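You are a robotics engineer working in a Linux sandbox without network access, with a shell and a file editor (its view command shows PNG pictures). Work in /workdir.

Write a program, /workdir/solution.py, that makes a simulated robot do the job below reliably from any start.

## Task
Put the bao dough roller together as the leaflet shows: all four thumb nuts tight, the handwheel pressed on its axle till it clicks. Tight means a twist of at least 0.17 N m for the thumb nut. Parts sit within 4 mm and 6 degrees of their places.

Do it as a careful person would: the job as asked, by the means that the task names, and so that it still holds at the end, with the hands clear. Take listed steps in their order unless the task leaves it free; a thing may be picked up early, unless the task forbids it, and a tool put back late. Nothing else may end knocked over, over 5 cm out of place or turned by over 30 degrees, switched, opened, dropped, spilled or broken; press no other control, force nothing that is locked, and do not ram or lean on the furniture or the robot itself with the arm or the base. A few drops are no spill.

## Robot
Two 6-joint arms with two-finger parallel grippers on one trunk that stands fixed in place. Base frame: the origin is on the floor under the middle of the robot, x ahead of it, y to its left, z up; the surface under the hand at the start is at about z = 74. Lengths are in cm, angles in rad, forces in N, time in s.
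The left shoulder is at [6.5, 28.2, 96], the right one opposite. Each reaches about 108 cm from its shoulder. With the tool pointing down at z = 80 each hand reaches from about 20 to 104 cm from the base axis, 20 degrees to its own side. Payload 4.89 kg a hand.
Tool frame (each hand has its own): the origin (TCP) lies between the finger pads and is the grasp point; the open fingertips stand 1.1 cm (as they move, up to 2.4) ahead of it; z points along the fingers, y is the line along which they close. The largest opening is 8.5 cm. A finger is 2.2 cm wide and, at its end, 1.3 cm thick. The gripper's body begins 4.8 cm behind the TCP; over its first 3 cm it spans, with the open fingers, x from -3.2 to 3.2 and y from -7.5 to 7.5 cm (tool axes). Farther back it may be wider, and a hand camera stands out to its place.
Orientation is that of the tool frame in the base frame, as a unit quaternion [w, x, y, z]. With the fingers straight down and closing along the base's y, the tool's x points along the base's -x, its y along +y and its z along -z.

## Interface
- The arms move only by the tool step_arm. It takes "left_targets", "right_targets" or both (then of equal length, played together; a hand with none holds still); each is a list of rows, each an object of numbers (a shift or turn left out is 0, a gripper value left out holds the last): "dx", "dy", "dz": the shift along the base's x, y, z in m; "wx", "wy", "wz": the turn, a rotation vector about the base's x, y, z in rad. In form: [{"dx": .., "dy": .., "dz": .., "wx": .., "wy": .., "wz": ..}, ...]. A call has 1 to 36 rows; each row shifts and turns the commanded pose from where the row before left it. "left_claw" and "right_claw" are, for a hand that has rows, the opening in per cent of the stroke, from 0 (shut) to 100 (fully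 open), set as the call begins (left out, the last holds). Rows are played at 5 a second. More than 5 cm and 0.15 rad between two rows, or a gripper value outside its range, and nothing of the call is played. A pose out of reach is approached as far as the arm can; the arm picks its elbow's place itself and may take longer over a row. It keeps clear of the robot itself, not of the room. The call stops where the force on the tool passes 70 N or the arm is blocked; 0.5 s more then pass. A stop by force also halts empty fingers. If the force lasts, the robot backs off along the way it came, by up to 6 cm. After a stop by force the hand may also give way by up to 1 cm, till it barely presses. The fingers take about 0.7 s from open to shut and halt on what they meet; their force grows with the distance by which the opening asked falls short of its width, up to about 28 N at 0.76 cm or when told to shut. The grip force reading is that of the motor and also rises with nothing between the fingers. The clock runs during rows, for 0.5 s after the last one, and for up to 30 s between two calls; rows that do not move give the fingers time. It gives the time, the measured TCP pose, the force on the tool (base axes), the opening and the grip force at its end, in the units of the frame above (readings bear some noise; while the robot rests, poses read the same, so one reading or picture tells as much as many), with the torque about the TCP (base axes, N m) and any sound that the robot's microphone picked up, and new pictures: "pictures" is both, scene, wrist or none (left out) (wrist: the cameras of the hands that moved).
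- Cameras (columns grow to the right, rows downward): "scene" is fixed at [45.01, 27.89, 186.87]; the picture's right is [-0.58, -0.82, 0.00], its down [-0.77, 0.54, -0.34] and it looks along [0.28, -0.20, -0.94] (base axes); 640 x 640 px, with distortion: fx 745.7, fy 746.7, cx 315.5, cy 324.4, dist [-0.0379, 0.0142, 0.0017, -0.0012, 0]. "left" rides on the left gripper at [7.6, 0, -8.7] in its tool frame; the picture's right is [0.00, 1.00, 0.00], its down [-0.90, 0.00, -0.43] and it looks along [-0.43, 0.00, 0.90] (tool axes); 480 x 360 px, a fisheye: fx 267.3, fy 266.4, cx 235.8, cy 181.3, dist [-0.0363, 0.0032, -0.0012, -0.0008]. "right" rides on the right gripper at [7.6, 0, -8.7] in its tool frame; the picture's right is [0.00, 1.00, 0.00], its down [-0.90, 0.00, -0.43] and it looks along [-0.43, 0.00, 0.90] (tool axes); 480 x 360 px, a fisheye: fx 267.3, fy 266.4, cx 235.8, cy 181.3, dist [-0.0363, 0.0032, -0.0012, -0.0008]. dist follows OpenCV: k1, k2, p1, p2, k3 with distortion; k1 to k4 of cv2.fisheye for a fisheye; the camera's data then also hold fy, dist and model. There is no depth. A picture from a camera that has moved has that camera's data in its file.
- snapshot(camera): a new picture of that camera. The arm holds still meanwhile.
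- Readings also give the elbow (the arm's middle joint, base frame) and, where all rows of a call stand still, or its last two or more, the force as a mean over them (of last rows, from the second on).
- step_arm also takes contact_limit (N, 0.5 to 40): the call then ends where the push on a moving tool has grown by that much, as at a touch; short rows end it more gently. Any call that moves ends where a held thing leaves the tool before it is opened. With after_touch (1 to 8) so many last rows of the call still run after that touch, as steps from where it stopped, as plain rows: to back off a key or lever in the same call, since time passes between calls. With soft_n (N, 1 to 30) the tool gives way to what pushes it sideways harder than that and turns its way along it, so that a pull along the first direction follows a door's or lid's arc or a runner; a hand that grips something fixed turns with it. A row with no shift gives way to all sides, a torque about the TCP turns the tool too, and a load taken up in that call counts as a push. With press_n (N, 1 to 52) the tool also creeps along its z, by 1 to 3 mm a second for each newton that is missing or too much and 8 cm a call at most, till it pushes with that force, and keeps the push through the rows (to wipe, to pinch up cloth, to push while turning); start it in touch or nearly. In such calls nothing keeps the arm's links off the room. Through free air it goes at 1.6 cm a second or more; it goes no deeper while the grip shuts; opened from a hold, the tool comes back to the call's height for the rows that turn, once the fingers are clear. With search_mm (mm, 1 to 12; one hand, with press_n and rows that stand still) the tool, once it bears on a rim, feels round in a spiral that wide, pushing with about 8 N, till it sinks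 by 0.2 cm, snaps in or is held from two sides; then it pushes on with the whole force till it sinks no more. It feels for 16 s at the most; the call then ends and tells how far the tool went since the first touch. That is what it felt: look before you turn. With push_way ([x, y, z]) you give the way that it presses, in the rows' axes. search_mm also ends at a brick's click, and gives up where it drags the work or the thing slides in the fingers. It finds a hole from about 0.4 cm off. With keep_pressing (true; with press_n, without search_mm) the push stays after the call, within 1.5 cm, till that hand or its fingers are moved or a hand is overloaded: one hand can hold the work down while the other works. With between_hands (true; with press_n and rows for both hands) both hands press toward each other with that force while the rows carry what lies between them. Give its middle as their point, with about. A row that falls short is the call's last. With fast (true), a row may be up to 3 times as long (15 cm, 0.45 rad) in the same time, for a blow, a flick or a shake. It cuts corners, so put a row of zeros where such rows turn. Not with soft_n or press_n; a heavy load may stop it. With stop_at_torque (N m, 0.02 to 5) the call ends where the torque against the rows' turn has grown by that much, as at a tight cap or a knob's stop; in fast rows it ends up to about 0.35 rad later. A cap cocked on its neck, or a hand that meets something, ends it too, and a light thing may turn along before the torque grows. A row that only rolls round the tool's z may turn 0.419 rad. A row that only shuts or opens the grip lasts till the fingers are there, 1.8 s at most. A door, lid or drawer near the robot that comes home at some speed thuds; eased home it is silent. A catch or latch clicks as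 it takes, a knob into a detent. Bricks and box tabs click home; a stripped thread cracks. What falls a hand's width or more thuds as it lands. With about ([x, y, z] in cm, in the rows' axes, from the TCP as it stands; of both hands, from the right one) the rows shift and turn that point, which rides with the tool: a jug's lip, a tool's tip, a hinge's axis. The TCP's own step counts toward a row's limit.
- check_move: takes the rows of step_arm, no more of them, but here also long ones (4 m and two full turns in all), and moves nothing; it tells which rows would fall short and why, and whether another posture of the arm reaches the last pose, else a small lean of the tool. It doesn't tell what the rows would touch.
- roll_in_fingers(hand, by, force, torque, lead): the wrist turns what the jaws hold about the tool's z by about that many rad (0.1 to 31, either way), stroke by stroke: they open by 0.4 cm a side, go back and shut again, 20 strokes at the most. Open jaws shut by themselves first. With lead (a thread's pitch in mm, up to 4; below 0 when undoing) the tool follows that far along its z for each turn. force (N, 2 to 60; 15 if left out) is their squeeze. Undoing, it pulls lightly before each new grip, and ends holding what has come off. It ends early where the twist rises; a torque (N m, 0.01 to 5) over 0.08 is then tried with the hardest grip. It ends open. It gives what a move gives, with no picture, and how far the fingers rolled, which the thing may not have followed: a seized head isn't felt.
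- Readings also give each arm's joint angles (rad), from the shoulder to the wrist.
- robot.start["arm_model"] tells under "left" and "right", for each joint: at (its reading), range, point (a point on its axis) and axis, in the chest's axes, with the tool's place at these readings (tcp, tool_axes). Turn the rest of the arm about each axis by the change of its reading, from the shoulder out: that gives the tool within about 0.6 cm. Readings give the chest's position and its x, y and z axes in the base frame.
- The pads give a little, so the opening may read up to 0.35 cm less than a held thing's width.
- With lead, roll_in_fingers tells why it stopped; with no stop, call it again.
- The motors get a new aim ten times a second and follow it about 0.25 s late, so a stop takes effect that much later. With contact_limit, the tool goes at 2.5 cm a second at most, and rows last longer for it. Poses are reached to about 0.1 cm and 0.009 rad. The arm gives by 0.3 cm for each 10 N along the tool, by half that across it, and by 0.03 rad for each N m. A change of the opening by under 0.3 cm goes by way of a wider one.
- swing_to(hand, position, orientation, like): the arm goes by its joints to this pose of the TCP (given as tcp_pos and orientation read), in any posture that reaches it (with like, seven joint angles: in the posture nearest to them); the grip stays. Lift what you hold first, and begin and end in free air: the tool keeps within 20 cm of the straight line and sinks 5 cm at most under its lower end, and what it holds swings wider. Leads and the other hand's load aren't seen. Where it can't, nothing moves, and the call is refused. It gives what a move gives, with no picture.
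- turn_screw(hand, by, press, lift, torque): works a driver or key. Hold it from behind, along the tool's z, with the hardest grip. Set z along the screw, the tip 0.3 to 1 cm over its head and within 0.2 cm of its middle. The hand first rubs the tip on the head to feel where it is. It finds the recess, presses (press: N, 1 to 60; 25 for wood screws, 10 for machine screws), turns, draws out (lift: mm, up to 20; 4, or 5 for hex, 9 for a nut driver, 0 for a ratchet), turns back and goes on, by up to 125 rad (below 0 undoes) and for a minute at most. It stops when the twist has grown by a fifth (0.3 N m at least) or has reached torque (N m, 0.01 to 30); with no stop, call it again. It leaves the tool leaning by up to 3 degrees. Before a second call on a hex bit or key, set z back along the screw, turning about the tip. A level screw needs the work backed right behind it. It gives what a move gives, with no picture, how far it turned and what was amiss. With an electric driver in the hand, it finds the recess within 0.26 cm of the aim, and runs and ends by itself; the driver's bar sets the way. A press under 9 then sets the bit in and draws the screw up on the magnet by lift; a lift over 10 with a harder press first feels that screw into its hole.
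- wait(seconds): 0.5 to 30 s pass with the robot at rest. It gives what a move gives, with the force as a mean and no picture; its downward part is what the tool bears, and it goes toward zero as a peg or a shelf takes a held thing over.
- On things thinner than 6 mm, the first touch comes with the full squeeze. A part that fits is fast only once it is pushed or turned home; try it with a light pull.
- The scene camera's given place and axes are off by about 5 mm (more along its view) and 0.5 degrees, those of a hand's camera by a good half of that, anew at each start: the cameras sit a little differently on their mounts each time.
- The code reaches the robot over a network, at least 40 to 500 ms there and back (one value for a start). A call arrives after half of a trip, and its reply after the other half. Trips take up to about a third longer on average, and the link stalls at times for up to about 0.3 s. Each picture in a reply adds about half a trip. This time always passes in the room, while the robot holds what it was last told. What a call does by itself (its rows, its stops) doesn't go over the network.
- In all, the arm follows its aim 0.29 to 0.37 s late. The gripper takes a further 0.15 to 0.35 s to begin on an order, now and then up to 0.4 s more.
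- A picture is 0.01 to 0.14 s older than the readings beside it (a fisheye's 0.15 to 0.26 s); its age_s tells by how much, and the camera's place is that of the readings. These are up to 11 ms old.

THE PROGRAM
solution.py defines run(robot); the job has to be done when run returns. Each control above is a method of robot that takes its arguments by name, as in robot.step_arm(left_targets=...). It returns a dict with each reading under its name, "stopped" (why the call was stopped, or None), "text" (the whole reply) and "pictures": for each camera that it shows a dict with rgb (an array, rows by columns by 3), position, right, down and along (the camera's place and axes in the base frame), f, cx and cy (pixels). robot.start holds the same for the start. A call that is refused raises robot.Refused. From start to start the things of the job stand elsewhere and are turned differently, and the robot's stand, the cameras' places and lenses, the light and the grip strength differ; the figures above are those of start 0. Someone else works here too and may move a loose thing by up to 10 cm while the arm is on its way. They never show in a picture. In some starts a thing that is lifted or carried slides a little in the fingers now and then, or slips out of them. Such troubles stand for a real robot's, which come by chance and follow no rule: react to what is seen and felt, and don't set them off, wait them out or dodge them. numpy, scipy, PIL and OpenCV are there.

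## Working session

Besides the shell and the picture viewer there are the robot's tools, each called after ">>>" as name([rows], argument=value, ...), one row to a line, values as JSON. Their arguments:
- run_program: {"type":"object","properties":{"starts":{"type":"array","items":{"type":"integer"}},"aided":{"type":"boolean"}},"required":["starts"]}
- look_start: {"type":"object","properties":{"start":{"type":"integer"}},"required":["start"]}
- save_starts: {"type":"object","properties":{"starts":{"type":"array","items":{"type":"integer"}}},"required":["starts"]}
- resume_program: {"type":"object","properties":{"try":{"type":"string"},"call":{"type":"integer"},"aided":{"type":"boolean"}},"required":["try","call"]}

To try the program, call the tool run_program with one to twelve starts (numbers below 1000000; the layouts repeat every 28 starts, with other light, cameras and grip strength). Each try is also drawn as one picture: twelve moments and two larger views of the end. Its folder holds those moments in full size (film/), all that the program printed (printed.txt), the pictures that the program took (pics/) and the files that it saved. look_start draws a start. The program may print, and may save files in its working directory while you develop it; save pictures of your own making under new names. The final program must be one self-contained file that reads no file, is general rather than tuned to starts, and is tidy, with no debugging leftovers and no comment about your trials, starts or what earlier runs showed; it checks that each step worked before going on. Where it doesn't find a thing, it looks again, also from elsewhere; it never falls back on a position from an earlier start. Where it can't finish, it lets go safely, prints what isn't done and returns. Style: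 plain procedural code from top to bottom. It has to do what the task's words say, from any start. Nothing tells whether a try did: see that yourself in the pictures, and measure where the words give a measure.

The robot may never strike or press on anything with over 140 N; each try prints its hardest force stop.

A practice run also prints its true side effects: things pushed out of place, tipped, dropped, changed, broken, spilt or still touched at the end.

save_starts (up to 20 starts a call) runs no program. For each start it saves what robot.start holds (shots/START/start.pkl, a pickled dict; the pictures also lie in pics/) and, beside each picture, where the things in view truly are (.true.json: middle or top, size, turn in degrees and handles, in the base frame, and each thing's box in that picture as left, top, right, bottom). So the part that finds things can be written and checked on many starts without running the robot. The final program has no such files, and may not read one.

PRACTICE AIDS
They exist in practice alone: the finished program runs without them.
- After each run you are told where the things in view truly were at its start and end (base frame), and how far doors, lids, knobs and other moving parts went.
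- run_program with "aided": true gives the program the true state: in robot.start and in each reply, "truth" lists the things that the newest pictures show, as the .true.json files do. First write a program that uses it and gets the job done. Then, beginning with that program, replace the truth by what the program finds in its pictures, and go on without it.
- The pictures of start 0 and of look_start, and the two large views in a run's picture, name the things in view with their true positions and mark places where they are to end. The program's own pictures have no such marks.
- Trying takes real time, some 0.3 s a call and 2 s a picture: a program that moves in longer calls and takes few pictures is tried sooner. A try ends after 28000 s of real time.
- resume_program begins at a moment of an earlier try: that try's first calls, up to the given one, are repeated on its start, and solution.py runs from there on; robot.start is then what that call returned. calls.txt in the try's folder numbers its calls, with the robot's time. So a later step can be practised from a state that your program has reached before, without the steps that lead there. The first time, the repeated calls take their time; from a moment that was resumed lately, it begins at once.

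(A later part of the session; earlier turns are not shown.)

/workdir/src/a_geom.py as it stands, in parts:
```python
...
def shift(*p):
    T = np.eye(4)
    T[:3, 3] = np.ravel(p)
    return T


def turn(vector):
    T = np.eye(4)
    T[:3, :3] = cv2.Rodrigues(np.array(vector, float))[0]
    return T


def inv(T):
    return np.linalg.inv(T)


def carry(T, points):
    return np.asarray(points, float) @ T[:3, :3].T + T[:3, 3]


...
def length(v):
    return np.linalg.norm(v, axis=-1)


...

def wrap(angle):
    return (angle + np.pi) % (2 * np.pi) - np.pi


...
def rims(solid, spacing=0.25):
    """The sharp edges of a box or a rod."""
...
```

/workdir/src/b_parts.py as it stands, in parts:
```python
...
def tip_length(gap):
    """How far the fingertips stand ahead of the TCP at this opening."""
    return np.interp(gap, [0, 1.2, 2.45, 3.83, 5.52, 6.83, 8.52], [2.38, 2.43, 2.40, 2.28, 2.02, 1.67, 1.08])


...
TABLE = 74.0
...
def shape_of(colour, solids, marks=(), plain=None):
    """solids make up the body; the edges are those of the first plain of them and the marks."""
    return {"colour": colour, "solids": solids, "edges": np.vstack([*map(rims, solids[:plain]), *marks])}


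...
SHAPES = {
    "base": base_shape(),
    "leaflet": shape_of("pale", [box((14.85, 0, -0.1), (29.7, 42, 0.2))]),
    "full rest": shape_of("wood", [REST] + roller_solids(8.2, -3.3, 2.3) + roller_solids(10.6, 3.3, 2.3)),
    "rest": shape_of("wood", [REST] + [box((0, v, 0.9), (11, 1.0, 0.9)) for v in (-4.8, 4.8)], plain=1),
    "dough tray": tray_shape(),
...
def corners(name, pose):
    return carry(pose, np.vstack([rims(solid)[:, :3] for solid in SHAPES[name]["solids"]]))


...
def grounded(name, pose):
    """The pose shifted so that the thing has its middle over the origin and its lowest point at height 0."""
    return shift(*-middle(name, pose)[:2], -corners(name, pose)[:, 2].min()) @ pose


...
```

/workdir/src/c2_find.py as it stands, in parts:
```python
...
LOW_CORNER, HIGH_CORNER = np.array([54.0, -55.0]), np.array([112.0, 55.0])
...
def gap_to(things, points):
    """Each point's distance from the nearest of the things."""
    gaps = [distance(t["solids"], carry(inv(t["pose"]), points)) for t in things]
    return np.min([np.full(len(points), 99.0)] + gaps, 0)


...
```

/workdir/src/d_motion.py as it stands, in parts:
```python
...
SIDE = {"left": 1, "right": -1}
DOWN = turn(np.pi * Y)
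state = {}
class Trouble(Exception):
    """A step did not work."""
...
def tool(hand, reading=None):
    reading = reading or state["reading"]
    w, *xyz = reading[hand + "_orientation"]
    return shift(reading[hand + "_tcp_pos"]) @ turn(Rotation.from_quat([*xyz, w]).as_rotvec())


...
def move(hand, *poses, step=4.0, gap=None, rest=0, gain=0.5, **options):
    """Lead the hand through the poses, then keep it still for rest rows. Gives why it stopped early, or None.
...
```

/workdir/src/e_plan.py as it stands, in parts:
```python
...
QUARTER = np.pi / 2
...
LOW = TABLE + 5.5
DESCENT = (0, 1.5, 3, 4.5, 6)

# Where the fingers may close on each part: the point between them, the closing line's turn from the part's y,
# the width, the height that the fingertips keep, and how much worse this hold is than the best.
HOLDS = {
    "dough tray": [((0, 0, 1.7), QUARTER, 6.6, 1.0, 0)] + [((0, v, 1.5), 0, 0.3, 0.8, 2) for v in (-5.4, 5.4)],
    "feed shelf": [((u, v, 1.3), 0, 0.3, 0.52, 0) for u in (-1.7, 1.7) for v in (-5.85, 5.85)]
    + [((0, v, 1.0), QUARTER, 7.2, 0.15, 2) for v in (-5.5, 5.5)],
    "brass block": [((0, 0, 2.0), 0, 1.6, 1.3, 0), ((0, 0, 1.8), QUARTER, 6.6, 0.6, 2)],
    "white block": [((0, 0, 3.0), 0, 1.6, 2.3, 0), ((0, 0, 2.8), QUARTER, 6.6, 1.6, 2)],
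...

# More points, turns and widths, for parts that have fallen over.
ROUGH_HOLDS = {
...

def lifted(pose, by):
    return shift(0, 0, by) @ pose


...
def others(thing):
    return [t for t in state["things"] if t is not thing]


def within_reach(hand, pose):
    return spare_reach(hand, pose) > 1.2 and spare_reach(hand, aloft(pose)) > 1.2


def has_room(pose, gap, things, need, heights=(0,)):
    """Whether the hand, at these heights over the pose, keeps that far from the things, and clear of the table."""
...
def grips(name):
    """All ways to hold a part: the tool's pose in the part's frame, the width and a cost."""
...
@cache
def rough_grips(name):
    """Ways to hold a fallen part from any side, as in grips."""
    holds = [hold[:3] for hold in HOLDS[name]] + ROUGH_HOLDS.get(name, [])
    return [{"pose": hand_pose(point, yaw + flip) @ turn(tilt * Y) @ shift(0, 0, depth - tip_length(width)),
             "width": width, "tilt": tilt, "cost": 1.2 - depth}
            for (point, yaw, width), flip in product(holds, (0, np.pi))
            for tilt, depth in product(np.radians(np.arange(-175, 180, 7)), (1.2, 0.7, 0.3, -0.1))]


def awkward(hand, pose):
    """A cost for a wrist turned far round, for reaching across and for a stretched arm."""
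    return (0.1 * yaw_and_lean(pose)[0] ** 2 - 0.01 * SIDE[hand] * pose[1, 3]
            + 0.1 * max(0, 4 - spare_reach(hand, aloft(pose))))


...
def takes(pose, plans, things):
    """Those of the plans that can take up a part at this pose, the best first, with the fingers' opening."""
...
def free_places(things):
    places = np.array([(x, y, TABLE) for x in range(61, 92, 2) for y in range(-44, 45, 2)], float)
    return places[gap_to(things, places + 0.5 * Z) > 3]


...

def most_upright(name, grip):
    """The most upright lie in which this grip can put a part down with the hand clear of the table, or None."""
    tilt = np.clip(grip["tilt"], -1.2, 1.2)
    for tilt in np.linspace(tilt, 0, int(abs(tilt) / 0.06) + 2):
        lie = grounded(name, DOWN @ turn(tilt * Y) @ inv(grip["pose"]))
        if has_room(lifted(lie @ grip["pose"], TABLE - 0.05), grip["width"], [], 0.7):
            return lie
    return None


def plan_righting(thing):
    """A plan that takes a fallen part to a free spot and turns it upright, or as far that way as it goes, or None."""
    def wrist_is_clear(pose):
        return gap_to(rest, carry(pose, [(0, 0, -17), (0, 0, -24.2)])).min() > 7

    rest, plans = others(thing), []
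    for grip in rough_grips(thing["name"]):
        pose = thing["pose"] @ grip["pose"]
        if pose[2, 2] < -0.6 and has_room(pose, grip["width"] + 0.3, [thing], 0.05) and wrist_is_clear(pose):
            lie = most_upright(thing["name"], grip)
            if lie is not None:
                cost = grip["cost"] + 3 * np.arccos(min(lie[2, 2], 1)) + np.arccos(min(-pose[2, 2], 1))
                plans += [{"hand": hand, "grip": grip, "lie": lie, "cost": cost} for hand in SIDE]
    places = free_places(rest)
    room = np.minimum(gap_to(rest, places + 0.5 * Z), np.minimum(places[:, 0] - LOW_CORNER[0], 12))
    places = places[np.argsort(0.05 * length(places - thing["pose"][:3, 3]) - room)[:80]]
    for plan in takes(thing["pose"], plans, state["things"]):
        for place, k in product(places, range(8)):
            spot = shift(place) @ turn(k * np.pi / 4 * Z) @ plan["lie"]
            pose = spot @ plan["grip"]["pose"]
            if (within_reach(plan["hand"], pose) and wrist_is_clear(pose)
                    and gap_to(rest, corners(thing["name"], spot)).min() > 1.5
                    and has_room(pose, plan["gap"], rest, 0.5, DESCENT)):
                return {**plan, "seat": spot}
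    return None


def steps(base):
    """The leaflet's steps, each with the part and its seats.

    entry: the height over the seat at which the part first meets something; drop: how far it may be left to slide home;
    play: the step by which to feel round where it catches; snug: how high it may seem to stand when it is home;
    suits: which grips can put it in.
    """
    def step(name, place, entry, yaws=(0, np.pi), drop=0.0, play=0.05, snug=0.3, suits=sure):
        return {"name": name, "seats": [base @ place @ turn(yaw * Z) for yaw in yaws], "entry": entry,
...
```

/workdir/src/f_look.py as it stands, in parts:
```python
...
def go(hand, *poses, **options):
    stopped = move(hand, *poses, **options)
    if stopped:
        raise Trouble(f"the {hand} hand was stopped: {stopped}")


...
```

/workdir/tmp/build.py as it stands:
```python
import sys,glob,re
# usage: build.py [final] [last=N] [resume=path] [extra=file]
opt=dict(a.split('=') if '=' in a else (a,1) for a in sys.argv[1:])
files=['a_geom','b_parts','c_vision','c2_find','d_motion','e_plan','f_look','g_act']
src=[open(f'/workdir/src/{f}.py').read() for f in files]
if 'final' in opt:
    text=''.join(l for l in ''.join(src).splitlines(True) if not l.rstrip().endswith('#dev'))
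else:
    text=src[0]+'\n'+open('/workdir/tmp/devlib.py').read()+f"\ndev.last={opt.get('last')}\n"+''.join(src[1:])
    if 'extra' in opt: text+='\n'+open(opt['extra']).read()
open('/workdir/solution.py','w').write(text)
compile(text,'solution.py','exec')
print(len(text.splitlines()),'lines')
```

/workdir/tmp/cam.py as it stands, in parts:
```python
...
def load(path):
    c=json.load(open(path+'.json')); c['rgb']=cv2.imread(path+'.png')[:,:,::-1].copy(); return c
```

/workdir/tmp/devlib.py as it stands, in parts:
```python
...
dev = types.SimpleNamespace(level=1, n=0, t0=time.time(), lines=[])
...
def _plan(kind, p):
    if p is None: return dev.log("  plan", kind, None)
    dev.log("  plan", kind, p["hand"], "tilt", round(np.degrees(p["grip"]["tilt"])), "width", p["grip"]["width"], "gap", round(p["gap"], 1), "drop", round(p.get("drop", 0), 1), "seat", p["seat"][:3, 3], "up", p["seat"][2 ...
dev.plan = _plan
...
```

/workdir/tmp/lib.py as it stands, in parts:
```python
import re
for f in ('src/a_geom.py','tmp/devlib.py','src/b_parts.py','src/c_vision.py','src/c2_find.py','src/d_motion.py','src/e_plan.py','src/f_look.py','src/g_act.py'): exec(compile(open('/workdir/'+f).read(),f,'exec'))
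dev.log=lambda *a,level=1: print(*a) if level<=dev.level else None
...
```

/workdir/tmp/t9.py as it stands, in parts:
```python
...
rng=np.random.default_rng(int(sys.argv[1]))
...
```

View /workdir/tmp/a.png

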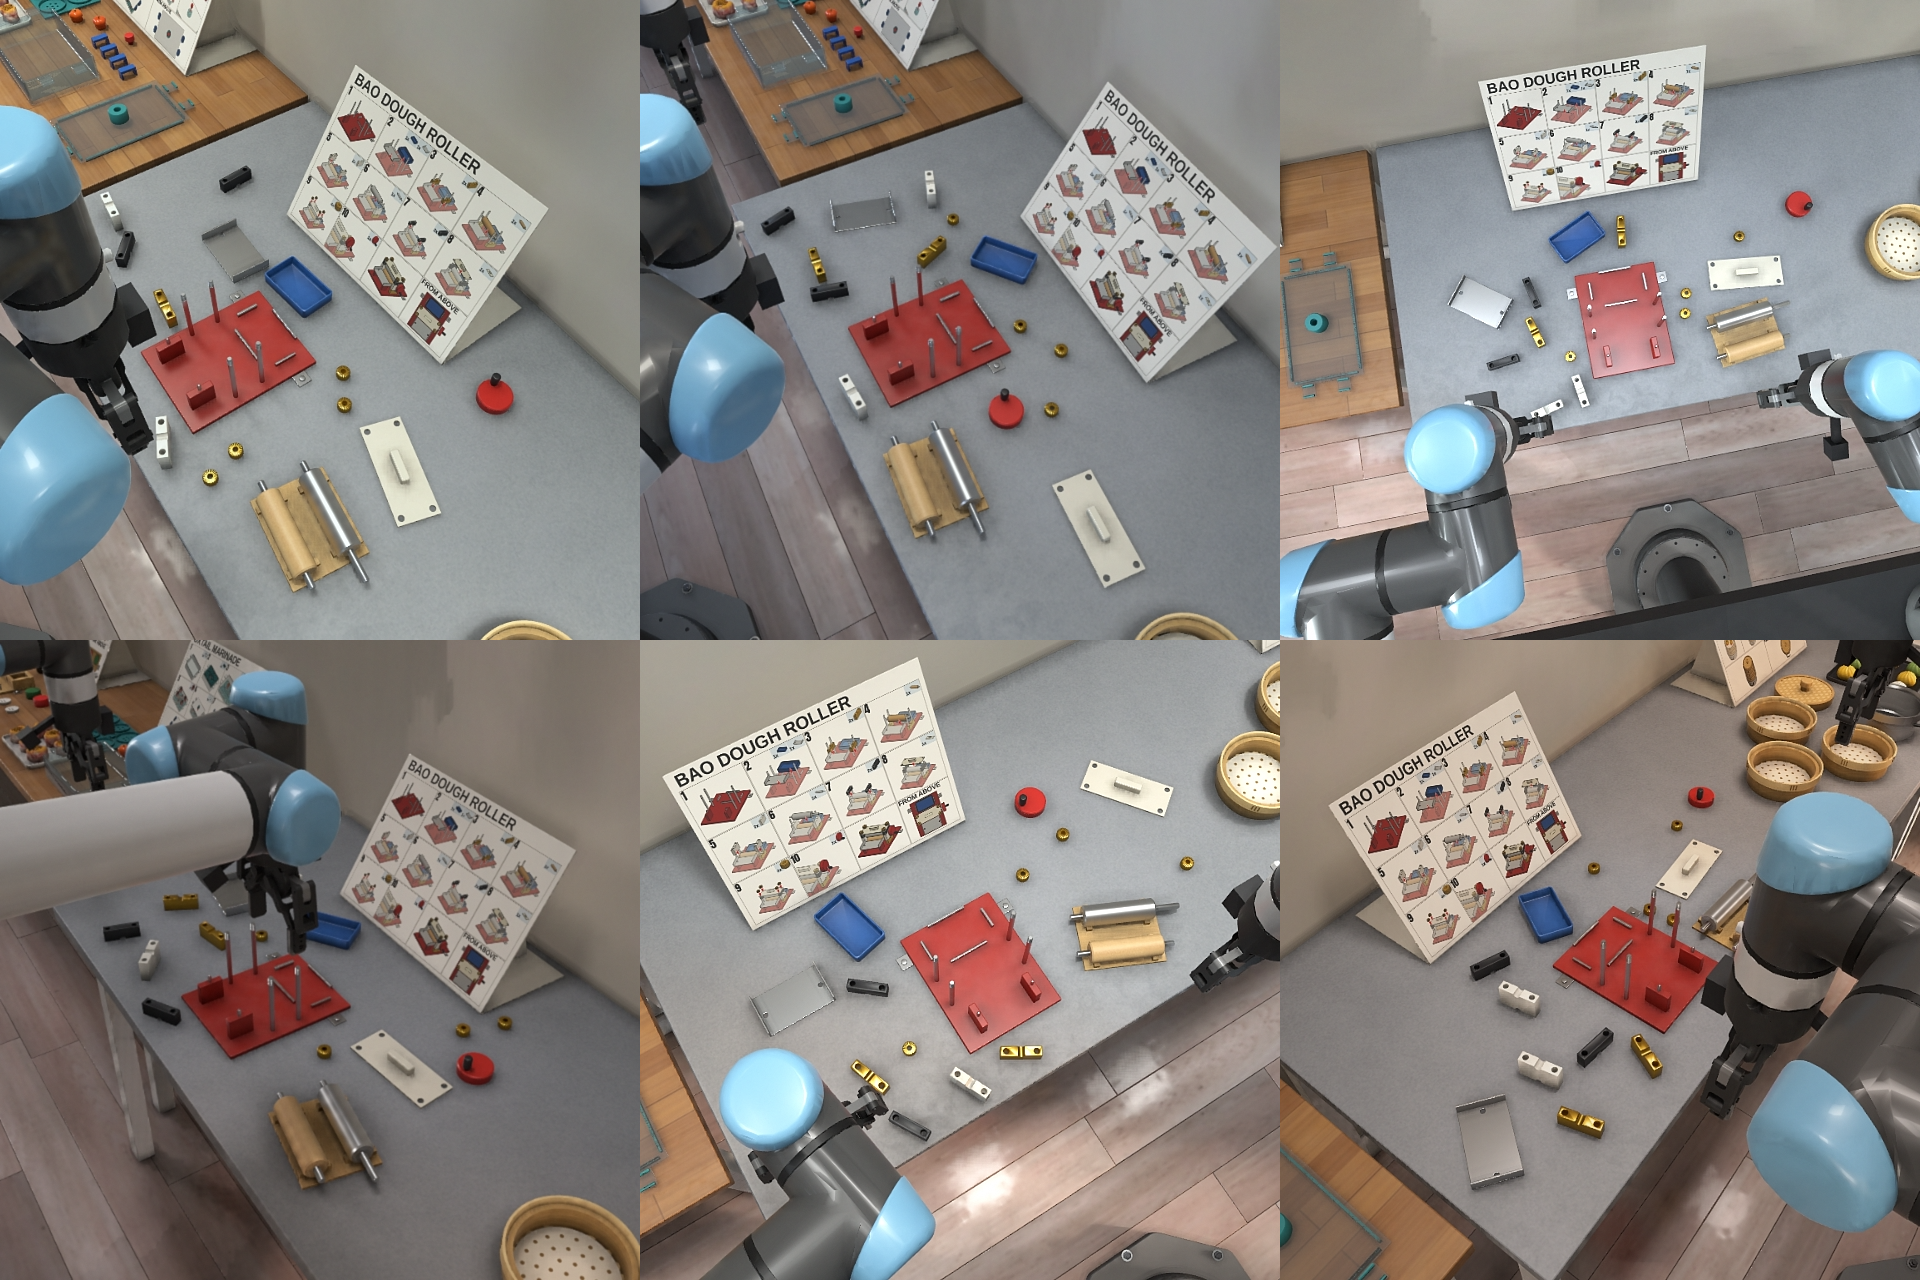

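```bash
cd /workdir; python3 - <<'E'
def sub(f,a,b):
    s=open(f).read(); assert a in s,(f,a); open(f,'w').write(s.replace(a,b,1))
f='src/b_parts.py'
sub(f,'''    return {"colour": colour, "solids": solids, "edges": np.vstack([*map(rims, solids[:plain]), *marks])}
''','''    return {"colour": colour, "solids": solids, "edges": np.vstack([*map(rims, solids[:plain]), *marks]),
            "frame": np.vstack([rims(solid)[:, :3] for solid in solids])}
''')
sub(f,'''    return carry(pose, np.vstack([rims(solid)[:, :3] for solid in SHAPES[name]["solids"]]))
''','''    return carry(pose, SHAPES[name]["frame"])
''')
f='src/e_plan.py'
s=open(f).read()
i=s.index('# More points, turns'); j=s.index('def lifted')
s=s[:i]+'''# More holds for parts that have fallen over: the point, the turn that takes the part's y to the closing line, the width.
ALONG_X, ALONG_Y, ALONG_Z = QUARTER * Z, 0 * Z, QUARTER * X
ROUGH_HOLDS = {
    "dough tray": [((0, v, 1.2), ALONG_X, 6.6) for v in (-4, 4)] + [((u, 0, 1.1), ALONG_Z, 2.2) for u in (-2.8, 2.8)],
    "feed shelf": [((0, v, 0.5), ALONG_X, 7.2) for v in (-5.2, 0, 5.2)] + [((u, 0, 0.2), ALONG_Z, 0.4) for u in (-3, 3)],
    "finger guard": [((0, v, 0.2), ALONG_X, 6.6) for v in (-6, 0, 6)]
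    + [((u, v, 0.2), ALONG_Z, 0.4) for u, v in ((-2.8, 0), (2.8, 0), (0, -7.5), (0, 7.5))],
    **{name: [((0, 0, tall / 2), ALONG_X, 6.6)] + [((u, 0, tall / 2), *across) for u in (-1.6, 1.6)
                                                   for across in ((ALONG_Y, 1.6), (ALONG_Z, tall))]
       for name, tall in (("brass block", 2.6), ("white block", 4.0), ("black block", 2.4))},
}


'''+s[j:]
i=s.index('@cache\ndef rough_grips'); j=s.index('def awkward')
s=s[:i]+'''@cache
def rough_grips(name):
    """Ways to hold a fallen part from any side, as in grips."""
    holds = [(point, yaw * Z, width) for point, yaw, width, _, _ in HOLDS[name]] + ROUGH_HOLDS.get(name, [])
    return [{"pose": shift(point) @ turn(across) @ turn(tilt * Y) @ turn(flip * Z) @ shift(0, 0, depth - tip_length(width)),
             "width": width, "cost": 1.2 - depth}
            for (point, across, width), flip in product(holds, (0, np.pi))
            for tilt, depth in product(np.radians(np.arange(0, 360, 7.5)), (1.2, 0.7, 0.3, -0.1))]


'''+s[j:]
i=s.index('def most_upright'); j=s.index('def steps(')
s=s[:i]+'''def most_upright(name, grip):
    """The cost of the best lie in which this grip can put a part down with the hand clear of the table, and that lie."""
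    def cost(lie):
        tilt = np.arccos(min(lie[2, 2], 1))
        lands_upright = (np.abs(lie[2, :2]) * size[2] < 0.65 * size[:2] * lie[2, 2]).all()
        return 2 * tilt if lands_upright else 6 + tilt + np.abs(lie[2, :3]) @ size / 2

    size = np.ptp(SHAPES[name]["frame"], axis=0)
    lies = [tilted @ inv(grip["pose"]) for tilted in TILTED]
    for lie in sorted(lies, key=cost):
        lie = grounded(name, lie)
        if has_room(lifted(lie @ grip["pose"], TABLE - 0.05), grip["width"], [], 0.7):
            return cost(lie), lie
    return np.inf, None


def plan_righting(thing):
    """A plan that takes a fallen part to a free spot and turns it upright, or as far that way as it goes, or None."""
    def wrist_is_clear(pose):
        wrist = carry(pose, [(0, 0, -17), (0, 0, -24.2)])
        return gap_to(rest, wrist).min() > 7 and (abs(wrist[0, 1]) < 48 or wrist[0, 2] > TABLE + 15)

    rest, plans = others(thing), []
    for grip in rough_grips(thing["name"]):
        pose = thing["pose"] @ grip["pose"]
        if pose[2, 2] < -0.6 and has_room(pose, grip["width"] + 0.3, [thing], 0.05) and wrist_is_clear(pose):
            cost, lie = most_upright(thing["name"], grip)
            cost += grip["cost"] + np.arccos(min(-pose[2, 2], 1))
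            plans += [{"hand": hand, "grip": grip, "lie": lie, "cost": cost} for hand in SIDE if lie is not None]
    places = free_places(rest)
    room = np.min([gap_to(rest, places + 0.5 * Z), places[:, 0] - LOW_CORNER[0], 50 - np.abs(places[:, 1])], 0)
    places = places[np.argsort(0.05 * length(places - thing["pose"][:3, 3]) - np.minimum(room, 11))[:80]]
    for plan in takes(thing["pose"], plans, state["things"]):
        for place, k in product(places, range(8)):
            spot = shift(place) @ turn(k * np.pi / 4 * Z) @ plan["lie"]
            pose = spot @ plan["grip"]["pose"]
            if (within_reach(plan["hand"], pose) and wrist_is_clear(pose)
                    and gap_to(rest, corners(thing["name"], spot)).min() > 1.5
                    and has_room(pose, plan["gap"], rest, 0.5, DESCENT)):
                return {**plan, "seat": spot}
    return None


'''+s[j:]
s=s.replace('''DESCENT = (0, 1.5, 3, 4.5, 6)
''','''DESCENT = (0, 1.5, 3, 4.5, 6)
TILTED = [DOWN @ turn(side * X) @ turn(tilt * Y) for side in (0, -0.6, 0.6)
          for tilt in np.radians(sorted(np.arange(-67.5, 68, 7.5), key=abs))]
''')
open(f,'w').write(s)
E
python3 tmp/t9.py 7 > tmp/o1.txt 2>&1 & python3 tmp/t9.py 3 > tmp/o2.txt 2>&1; wait; cat tmp/o1.txt tmp/o2.txt
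```

```text
src/e_plan.py:180: RuntimeWarning: invalid value encountered in arccos
  tilt = np.arccos(min(lie[2, 2], 1))
dough tray 180 0 [87. 27.] left w 6.6 depth 0.7 pick tilt 0 put tilt 0 left 180 at [65. 40.] 1s
dough tray 90 1 [ 90. -22.] right w 2.2 depth 1.2 pick tilt 0 put tilt 34 left 56 at [ 69. -39.] 1s
dough tray 15 0 [62. 15.] left w 6.6 depth 1.2 pick tilt 0 put tilt 15 left 0 at [65. 40.] 2s
feed shelf 180 0 [65. 14.] left w 7.2 depth 0.7 pick tilt 45 put tilt 68 left 68 at [66. 40.] 2s
feed shelf 90 1 [67. 17.] left w 0.4 depth 1.2 pick tilt 0 put tilt 34 left 56 at [65. 39.] 1s
brass block 90 0 [83. 29.] left w 6.6 depth 0.3 pick tilt 23 put tilt 60 left 8 at [71. 38.] 1s
brass block 180 0 [ 81. -19.] right w 6.6 depth 0.7 pick tilt 8 put tilt 45 left 128 at [ 68. -38.] 1s
brass block 90 1 [77. 14.] left w 2.6 depth 1.2 pick tilt 0 put tilt 34 left 56 at [71. 39.] 5s
white block 90 0 [88. 27.] left w 6.6 depth 0.3 pick tilt 22 put tilt 68 left 0 at [63. 14.] 1s
black block 90 0 [66. 14.] left w 6.6 depth 0.3 pick tilt 23 put tilt 60 left 8 at [65. 24.] 1s
black block 180 0 [ 90. -23.] right w 6.6 depth 0.3 pick tilt 0 put tilt 60 left 120 at [ 70. -37.] 1s
finger guard 180 0 [68. 14.] left w 6.6 depth 0.7 pick tilt 38 put tilt 68 left 75 at [63. 38.] 2s
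finger guard 150 1 [ 86.054 -26.059] NONE 0
finger guard 164 0 [ 83. -29.] right w 6.6 depth 1.2 pick tilt 51 put tilt 68 left 45 at [ 81. -32.] 1s
thumb nut 90 0 [90. 24.] left w 2.2 depth 0.3 pick tilt 0 put tilt 45 left 45 at [65. 40.] 0s
handwheel 151 1 [ 81. -24.] right w 5.6 depth 1.2 pick tilt 46 put tilt 67 left 38 at [ 70. -37.] 3s
handwheel -151 1 [66. 12.] left w 5.6 depth 1.2 pick tilt 1 put tilt 60 left 90 at [67. 40.] 3s
handwheel 90 1 [ 79. -23.] right w 5.6 depth 1.2 pick tilt 15 put tilt 60 left 15 at [ 69. -38.] 1s
steel roller 10 0 [92. 26.] left w 3.6 depth 1.2 pick tilt 2 put tilt 8 left 0 at [66. 40.] 0s
src/e_plan.py:180: RuntimeWarning: invalid value encountered in arccos
  tilt = np.arccos(min(lie[2, 2], 1))
dough tray 180 0 [89.  5.] right w 6.6 depth 0.3 pick tilt 22 put tilt 23 left 180 at [91.  4.] 1s
dough tray 90 1 [81. 20.] left w 2.2 depth 1.2 pick tilt 0 put tilt 40 left 56 at [88. 39.] 1s
dough tray 15 0 [81.  6.] left w 6.6 depth 1.2 pick tilt 0 put tilt 15 left 0 at [89. 38.] 2s
feed shelf 180 0 [86. 17.] left w 7.2 depth 0.7 pick tilt 38 put tilt 68 left 75 at [89. 15.] 2s
feed shelf 90 1 [ 73. -24.] right w 0.4 depth 1.2 pick tilt 0 put tilt 40 left 56 at [90.  9.] 1s
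brass block 90 0 [79. 11.] left w 2.6 depth 0.3 pick tilt 8 put tilt 72 left 56 at [72. 39.] 2s
brass block 180 0 [82. 10.] left w 6.6 depth 0.7 pick tilt 8 put tilt 45 left 128 at [88. 39.] 2s
brass block 90 1 [64. -1.] right w 1.6 depth 1.2 pick tilt 23 put tilt 53 left 15 at [73. 36.] 3s
white block 90 0 [88.  4.] left w 6.6 depth 0.3 pick tilt 15 put tilt 15 left 90 at [87. 38.] 1s
black block 90 0 [68.  2.] left w 6.6 depth 0.3 pick tilt 22 put tilt 60 left 8 at [91. 38.] 1s
black block 180 0 [88.  4.] right w 6.6 depth 0.3 pick tilt 23 put tilt 45 left 113 at [91.  3.] 1s
finger guard 180 0 [ 92. -29.] right w 6.6 depth -0.1 pick tilt 38 put tilt 68 left 75 at [ 87. -30.] 2s
finger guard 150 1 [ 63.277 -22.072] NONE 0
finger guard 164 0 [64. -6.] right w 6.6 depth 1.2 pick tilt 29 put tilt 68 left 67 at [61. -6.] 2s
thumb nut 90 0 [66. -2.] right w 2.2 depth 0.3 pick tilt 0 put tilt 52 left 38 at [61. -2.] 1s
handwheel 151 1 [91.  1.] left w 5.6 depth 1.2 pick tilt 46 put tilt 67 left 38 at [91. 37.] 4s
handwheel -151 1 [78. 18.] left w 5.6 depth 0.7 pick tilt 44 put tilt 67 left 45 at [91. 37.] 2s
handwheel 90 1 [85.  5.] left w 5.6 depth 0.3 pick tilt 0 put tilt 53 left 37 at [89. 37.] 1s
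steel roller 10 0 [ 72. -14.] right w 3.6 depth 0.3 pick tilt 5 put tilt 15 left 0 at [61. -9.] 1s
```

```bash
cd /workdir; python3 - <<'E'
def sub(f,a,b):
    s=open(f).read(); assert a in s,(f,a); open(f,'w').write(s.replace(a,b,1))
f='src/e_plan.py'
sub(f,'''        tilt = np.arccos(min(lie[2, 2], 1))
        lands_upright = (np.abs(lie[2, :2]) * size[2] < 0.65 * size[:2] * lie[2, 2]).all()
        return 2 * tilt if lands_upright else 6 + tilt + np.abs(lie[2, :3]) @ size / 2
''','''        lands_upright = (np.abs(lie[2, :2]) * size[2] < 0.65 * size[:2] * lie[2, 2]).all()
        return 2.5 * tilt_of(lie[2, 2]) + 4 * (not lands_upright)
''')
sub(f,'''np.arccos(min(-pose[2, 2], 1))''','''tilt_of(-pose[2, 2])''')
sub('src/d_motion.py','''np.arccos(min(-pose[2, 2], 1))''','''tilt_of(-pose[2, 2])''')
sub('src/a_geom.py','''def wrap(angle):
    return (angle + np.pi) % (2 * np.pi) - np.pi
''','''def tilt_of(cosine):
    return np.arccos(np.clip(cosine, -1, 1))
''')
s=open('tmp/devlib.py').read().replace('''round(np.degrees(p["grip"]["tilt"]))''','''round(np.degrees(p["grip"].get("tilt", 0)))''')
open('tmp/devlib.py','w').write(s)
E
grep -n "wrap(" src/*.py; cat > tmp/x_drop.py <<'E'
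_carry = dev.carry
dev.dropped = set()
def _dropper(load, path):
    _carry(load, path)
    if not hasattr(dev, "rng"):
        dev.rng = np.random.default_rng(int(1000 * abs(state["robot"].start["left_tcp_pos"][0]) + DROP_SEED))
    key = sum(t["fitted"] for t in state["things"])
    if key in dev.dropped or "lie" in load or "seats" not in load or dev.rng.random() > DROP_P:
        return
    dev.dropped.add(key)
    k = int(dev.rng.uniform(0.15, 1.0) * len(path))
    hand = load["hand"]
    k0 = max(0, k - 3)
    if k0: go(hand, *path[1:k0 + 1], step=2.8)
    move(hand, *path[k0:k + 1], step=2.8, gap=load["grip"]["width"] + 1.2, gain=0)
    move(hand, gap=0, rest=3, gain=0)
    dev.log("DROPPED", load["thing"]["name"], "at", (tool(hand) @ load["held"])[:3, 3], k, len(path))
    raise Trouble("test drop")
dev.carry = _dropper
DROP_P, DROP_SEED = 1.0, 1
E
python3 tmp/t9.py 3 2>&1 | cut -c1-120 | head -12;  python3 tmp/build.py last=7 extra=tmp/x_drop.py
```

```text
dough tray 180 0 [89.  5.] left w 6.6 depth 0.3 pick tilt 38 put tilt 68 left 75 at [89. 37.] 2s
dough tray 90 1 [81. 20.] left w 2.2 depth 1.2 pick tilt 0 put tilt 34 left 56 at [89. 39.] 2s
dough tray 15 0 [81.  6.] left w 6.6 depth 1.2 pick tilt 0 put tilt 15 left 0 at [89. 38.] 4s
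feed shelf 180 0 [86. 17.] left w 7.2 depth 0.7 pick tilt 38 put tilt 68 left 75 at [89. 15.] 5s
feed shelf 90 1 [ 73. -24.] right w 0.4 depth 1.2 pick tilt 0 put tilt 34 left 56 at [90. 10.] 2s
brass block 90 0 [79. 11.] left w 2.6 depth 0.3 pick tilt 8 put tilt 72 left 56 at [72. 39.] 2s
brass block 180 0 [82. 10.] left w 1.6 depth 0.7 pick tilt 30 put tilt 68 left 83 at [89. 37.] 3s
brass block 90 1 [64. -1.] right w 1.6 depth 1.2 pick tilt 23 put tilt 53 left 15 at [73. 36.] 7s
white block 90 0 [88.  4.] left w 6.6 depth 0.3 pick tilt 8 put tilt 45 left 52 at [87. 38.] 2s
black block 90 0 [68.  2.] left w 6.6 depth 0.3 pick tilt 22 put tilt 60 left 8 at [91. 38.] 2s
black block 180 0 [88.  4.] left w 1.6 depth 0.3 pick tilt 45 put tilt 68 left 68 at [89. 37.] 4s
finger guard 180 0 [ 92. -29.] right w 6.6 depth -0.1 pick tilt 38 put tilt 68 left 75 at [ 87. -30.] 3s
1604 lines
```

>>> run_program(starts=[1,9,13,20], aided=true)

```text
start 1: the program crashed; ended at 0 s after 0 calls; force stops 0; side effects: none; picture: runs/026_start1/film.png
truly, at the start (base frame, cm): brass block middle [62.7, 22.8, 75.3], turned 76.0 degrees; brass block middle [70.8, 20.9, 75.3], turned 174.0 degrees; white block middle [59.2, -1.5, 76.0], turned 155.0 degrees; white block middle [72.8, 46.0, 76.0], turned 173.0 degrees; black block middle [71.0, 36.8, 75.2], turned 140.0 degrees; black block middle [96.7, 41.4, 75.2], turned 96.0 degrees; wooden roller middle [66.5, -22.8, 76.3], turned -8.0 degrees; steel roller middle [72.9, -24.8, 76.3], turned -7.0 degrees; finger guard middle [85.6, -23.6, 75.0], turned 73.0 degrees; feed shelf middle [87.3, 25.8, 75.0], turned -92.0 degrees; dough tray middle [92.0, 12.4, 75.1], turned 96.0 degrees; thumb nut middle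 [85.1, -10.8, 74.7], turned -108.0 degrees; thumb nut middle [88.3, -6.0, 74.7], turned 114.0 degrees; thumb nut middle [67.4, -8.0, 74.7], turned 92.0 degrees; thumb nut middle [62.2, -9.5, 74.7], turned 133.0 degrees; handwheel middle [105.3, -22.8, 76.1], turned 58.0 degrees
truly, at the end (base frame, cm): brass block middle [62.7, 22.8, 75.3], turned 76.0 degrees; brass block middle [70.8, 20.9, 75.3], turned 174.0 degrees; white block middle [59.2, -1.5, 76.0], turned 155.0 degrees; white block middle [72.8, 46.0, 76.0], turned 173.0 degrees; black block middle [71.0, 36.8, 75.2], turned 140.0 degrees; black block middle [96.7, 41.4, 75.2], turned 96.0 degrees; wooden roller middle [66.5, -22.8, 76.3], turned -8.0 degrees; steel roller middle [72.9, -24.8, 76.3], turned -7.0 degrees; finger guard middle [85.6, -23.6, 75.0], turned 73.0 degrees; feed shelf middle [87.3, 25.8, 75.0], turned -92.0 degrees; dough tray middle [92.0, 12.4, 75.1], turned 96.0 degrees; thumb nut middle [85.1, -10.8, 74.7], turned -108.0 degrees; thumb nut middle [88.3, -6.0, 74.7], turned 114.0 degrees; thumb nut middle [67.4, -8.0, 74.7], turned 92.0 degrees; thumb nut middle [62.2, -9.5, 74.7], turned 133.0 degrees; handwheel middle [105.3, -22.8, 76.1], turned 58.0 degrees
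Traceback (most recent call last):
  File "solution.py", line 1569, in run
    to_do = steps(np.eye(4))
  File "solution.py", line 1036, in steps
    def step(name, place, entry, yaws=(0, np.pi), drop=0.0, play=0.05, snug=0.3, suits=sure):
                                                                                       ^^^^
UnboundLocalError: cannot access local variable 'sure' where it is not associated with a value

start 9: the program crashed; ended at 0 s after 0 calls; force stops 0; side effects: none; picture: runs/026_start9/film.png
truly, at the start (base frame, cm): brass block middle [77.9, 33.5, 75.3], turned 117.0 degrees; brass block middle [68.7, 25.8, 75.3], turned -84.0 degrees; white block middle [89.5, 24.6, 76.0], turned 21.0 degrees; white block middle [68.5, 36.6, 76.0], turned 176.0 degrees; black block middle [62.2, 35.5, 75.2], turned 158.0 degrees; black block middle [66.6, 17.1, 75.2], turned -58.0 degrees; wooden roller middle [63.9, -23.6, 76.3], turned 11.0 degrees; steel roller middle [70.6, -23.5, 76.3], turned 11.0 degrees; finger guard middle [85.1, -18.3, 75.0], turned -110.0 degrees; feed shelf middle [88.6, 37.6, 75.0], turned 90.0 degrees; dough tray middle [94.2, 10.5, 75.1], turned -27.0 degrees; thumb nut middle [82.2, 19.8, 74.7], turned -149.0 degrees; thumb nut middle [95.9, -21.0, 74.7], turned 36.0 degrees; thumb nut middle [99.6, -10.7, 74.7], turned 40.0 degrees; thumb nut middle [97.8, 2.0, 74.7], turned 52.0 degrees; handwheel middle [82.4, -40.5, 76.1], turned -74.0 degrees
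truly, at the end (base frame, cm): brass block middle [77.9, 33.5, 75.3], turned 117.0 degrees; brass block middle [68.7, 25.8, 75.3], turned -84.0 degrees; white block middle [89.5, 24.6, 76.0], turned 21.0 degrees; white block middle [68.5, 36.6, 76.0], turned 176.0 degrees; black block middle [62.2, 35.5, 75.2], turned 158.0 degrees; black block middle [66.6, 17.1, 75.2], turned -58.0 degrees; wooden roller middle [63.9, -23.6, 76.3], turned 11.0 degrees; steel roller middle [70.6, -23.5, 76.3], turned 11.0 degrees; finger guard middle [85.1, -18.3, 75.0], turned -110.0 degrees; feed shelf middle [88.6, 37.6, 75.0], turned 90.0 degrees; dough tray middle [94.2, 10.5, 75.1], turned -27.0 degrees; thumb nut middle [82.2, 19.8, 74.7], turned -149.0 degrees; thumb nut middle [95.9, -21.0, 74.7], turned 36.0 degrees; thumb nut middle [99.6, -10.7, 74.7], turned 40.0 degrees; thumb nut middle [97.8, 2.0, 74.7], turned 52.0 degrees; handwheel middle [82.4, -40.5, 76.1], turned -74.0 degrees
Traceback (most recent call last):
  File "solution.py", line 1569, in run
    to_do = steps(np.eye(4))
  File "solution.py", line 1036, in steps
    def step(name, place, entry, yaws=(0, np.pi), drop=0.0, play=0.05, snug=0.3, suits=sure):
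                                                                                       ^^^^
UnboundLocalError: cannot access local variable 'sure' where it is not associated with a value

start 13: the program crashed; ended at 0 s after 0 calls; force stops 0; side effects: none; picture: runs/026_start13/film.png
truly, at the start (base frame, cm): brass block middle [61.1, 11.2, 75.3], turned -11.0 degrees; brass block middle [77.7, 18.3, 75.3], turned -33.0 degrees; white block middle [72.0, 37.0, 76.0], turned -10.0 degrees; white block middle [61.6, -3.5, 76.0], turned 15.0 degrees; black block middle [67.4, 22.5, 75.2], turned -2.0 degrees; black block middle [68.1, 29.2, 75.2], turned 100.0 degrees; wooden roller middle [63.9, -28.3, 76.3], turned 2.0 degrees; steel roller middle [70.6, -29.3, 76.3], turned 2.0 degrees; finger guard middle [81.6, -28.7, 75.0], turned -114.0 degrees; feed shelf middle [92.2, 27.8, 75.0], turned -158.0 degrees; dough tray middle [93.9, 10.1, 75.1], turned 38.0 degrees; thumb nut middle [74.0, 12.2, 74.7], turned -14.0 degrees; thumb nut middle [105.2, -35.1, 74.7], turned -33.0 degrees; thumb nut middle [58.6, -11.8, 74.7], turned -109.0 degrees; thumb nut middle [65.6, -16.6, 74.7], turned -75.0 degrees; handwheel middle [93.9, -28.3, 76.1], turned 35.0 degrees
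truly, at the end (base frame, cm): brass block middle [61.1, 11.2, 75.3], turned -11.0 degrees; brass block middle [77.7, 18.3, 75.3], turned -33.0 degrees; white block middle [72.0, 37.0, 76.0], turned -10.0 degrees; white block middle [61.6, -3.5, 76.0], turned 15.0 degrees; black block middle [67.4, 22.5, 75.2], turned -2.0 degrees; black block middle [68.1, 29.2, 75.2], turned 100.0 degrees; wooden roller middle [63.9, -28.3, 76.3], turned 2.0 degrees; steel roller middle [70.6, -29.3, 76.3], turned 2.0 degrees; finger guard middle [81.6, -28.7, 75.0], turned -114.0 degrees; feed shelf middle [92.2, 27.8, 75.0], turned -158.0 degrees; dough tray middle [93.9, 10.1, 75.1], turned 38.0 degrees; thumb nut middle [74.0, 12.2, 74.7], turned -14.0 degrees; thumb nut middle [105.2, -35.1, 74.7], turned -33.0 degrees; thumb nut middle [58.6, -11.8, 74.7], turned -109.0 degrees; thumb nut middle [65.6, -16.6, 74.7], turned -75.0 degrees; handwheel middle [93.9, -28.3, 76.1], turned 35.0 degrees
Traceback (most recent call last):
  File "solution.py", line 1569, in run
    to_do = steps(np.eye(4))
  File "solution.py", line 1036, in steps
    def step(name, place, entry, yaws=(0, np.pi), drop=0.0, play=0.05, snug=0.3, suits=sure):
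                                                                                       ^^^^
UnboundLocalError: cannot access local variable 'sure' where it is not associated with a value

start 20: the program crashed; ended at 0 s after 0 calls; force stops 0; side effects: none; picture: runs/026_start20/film.png
truly, at the start (base frame, cm): brass block middle [60.7, 16.5, 75.3], turned 116.0 degrees; brass block middle [71.8, -11.9, 75.3], turned 63.0 degrees; white block middle [59.6, 3.1, 76.0], turned 71.0 degrees; white block middle [71.4, 18.3, 76.0], turned -149.0 degrees; black block middle [63.4, 26.3, 75.2], turned 76.0 degrees; black block middle [66.3, 36.8, 75.2], turned -34.0 degrees; wooden roller middle [61.3, -28.9, 76.3], turned 20.0 degrees; steel roller middle [67.9, -27.7, 76.3], turned 20.0 degrees; finger guard middle [79.5, -25.7, 75.0], turned -96.0 degrees; feed shelf middle [89.1, 30.8, 75.0], turned 96.0 degrees; dough tray middle [95.4, 8.8, 75.1], turned 59.0 degrees; thumb nut middle [92.6, 18.1, 74.7], turned -4.0 degrees; thumb nut middle [85.9, 20.6, 74.7], turned 76.0 degrees; thumb nut middle [87.7, -17.1, 74.7], turned 151.0 degrees; thumb nut middle [94.1, -20.2, 74.7], turned 150.0 degrees; handwheel middle [97.4, -31.0, 76.1], turned 140.0 degrees
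truly, at the end (base frame, cm): brass block middle [60.7, 16.5, 75.3], turned 116.0 degrees; brass block middle [71.8, -11.9, 75.3], turned 63.0 degrees; white block middle [59.6, 3.1, 76.0], turned 71.0 degrees; white block middle [71.4, 18.3, 76.0], turned -149.0 degrees; black block middle [63.4, 26.3, 75.2], turned 76.0 degrees; black block middle [66.3, 36.8, 75.2], turned -34.0 degrees; wooden roller middle [61.3, -28.9, 76.3], turned 20.0 degrees; steel roller middle [67.9, -27.7, 76.3], turned 20.0 degrees; finger guard middle [79.5, -25.7, 75.0], turned -96.0 degrees; feed shelf middle [89.1, 30.8, 75.0], turned 96.0 degrees; dough tray middle [95.4, 8.8, 75.1], turned 59.0 degrees; thumb nut middle [92.6, 18.1, 74.7], turned -4.0 degrees; thumb nut middle [85.9, 20.6, 74.7], turned 76.0 degrees; thumb nut middle [87.7, -17.1, 74.7], turned 151.0 degrees; thumb nut middle [94.1, -20.2, 74.7], turned 150.0 degrees; handwheel middle [97.4, -31.0, 76.1], turned 140.0 degrees
Traceback (most recent call last):
  File "solution.py", line 1569, in run
    to_do = steps(np.eye(4))
  File "solution.py", line 1036, in steps
    def step(name, place, entry, yaws=(0, np.pi), drop=0.0, play=0.05, snug=0.3, suits=sure):
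                                                                                       ^^^^
UnboundLocalError: cannot access local variable 'sure' where it is not associated with a value
```

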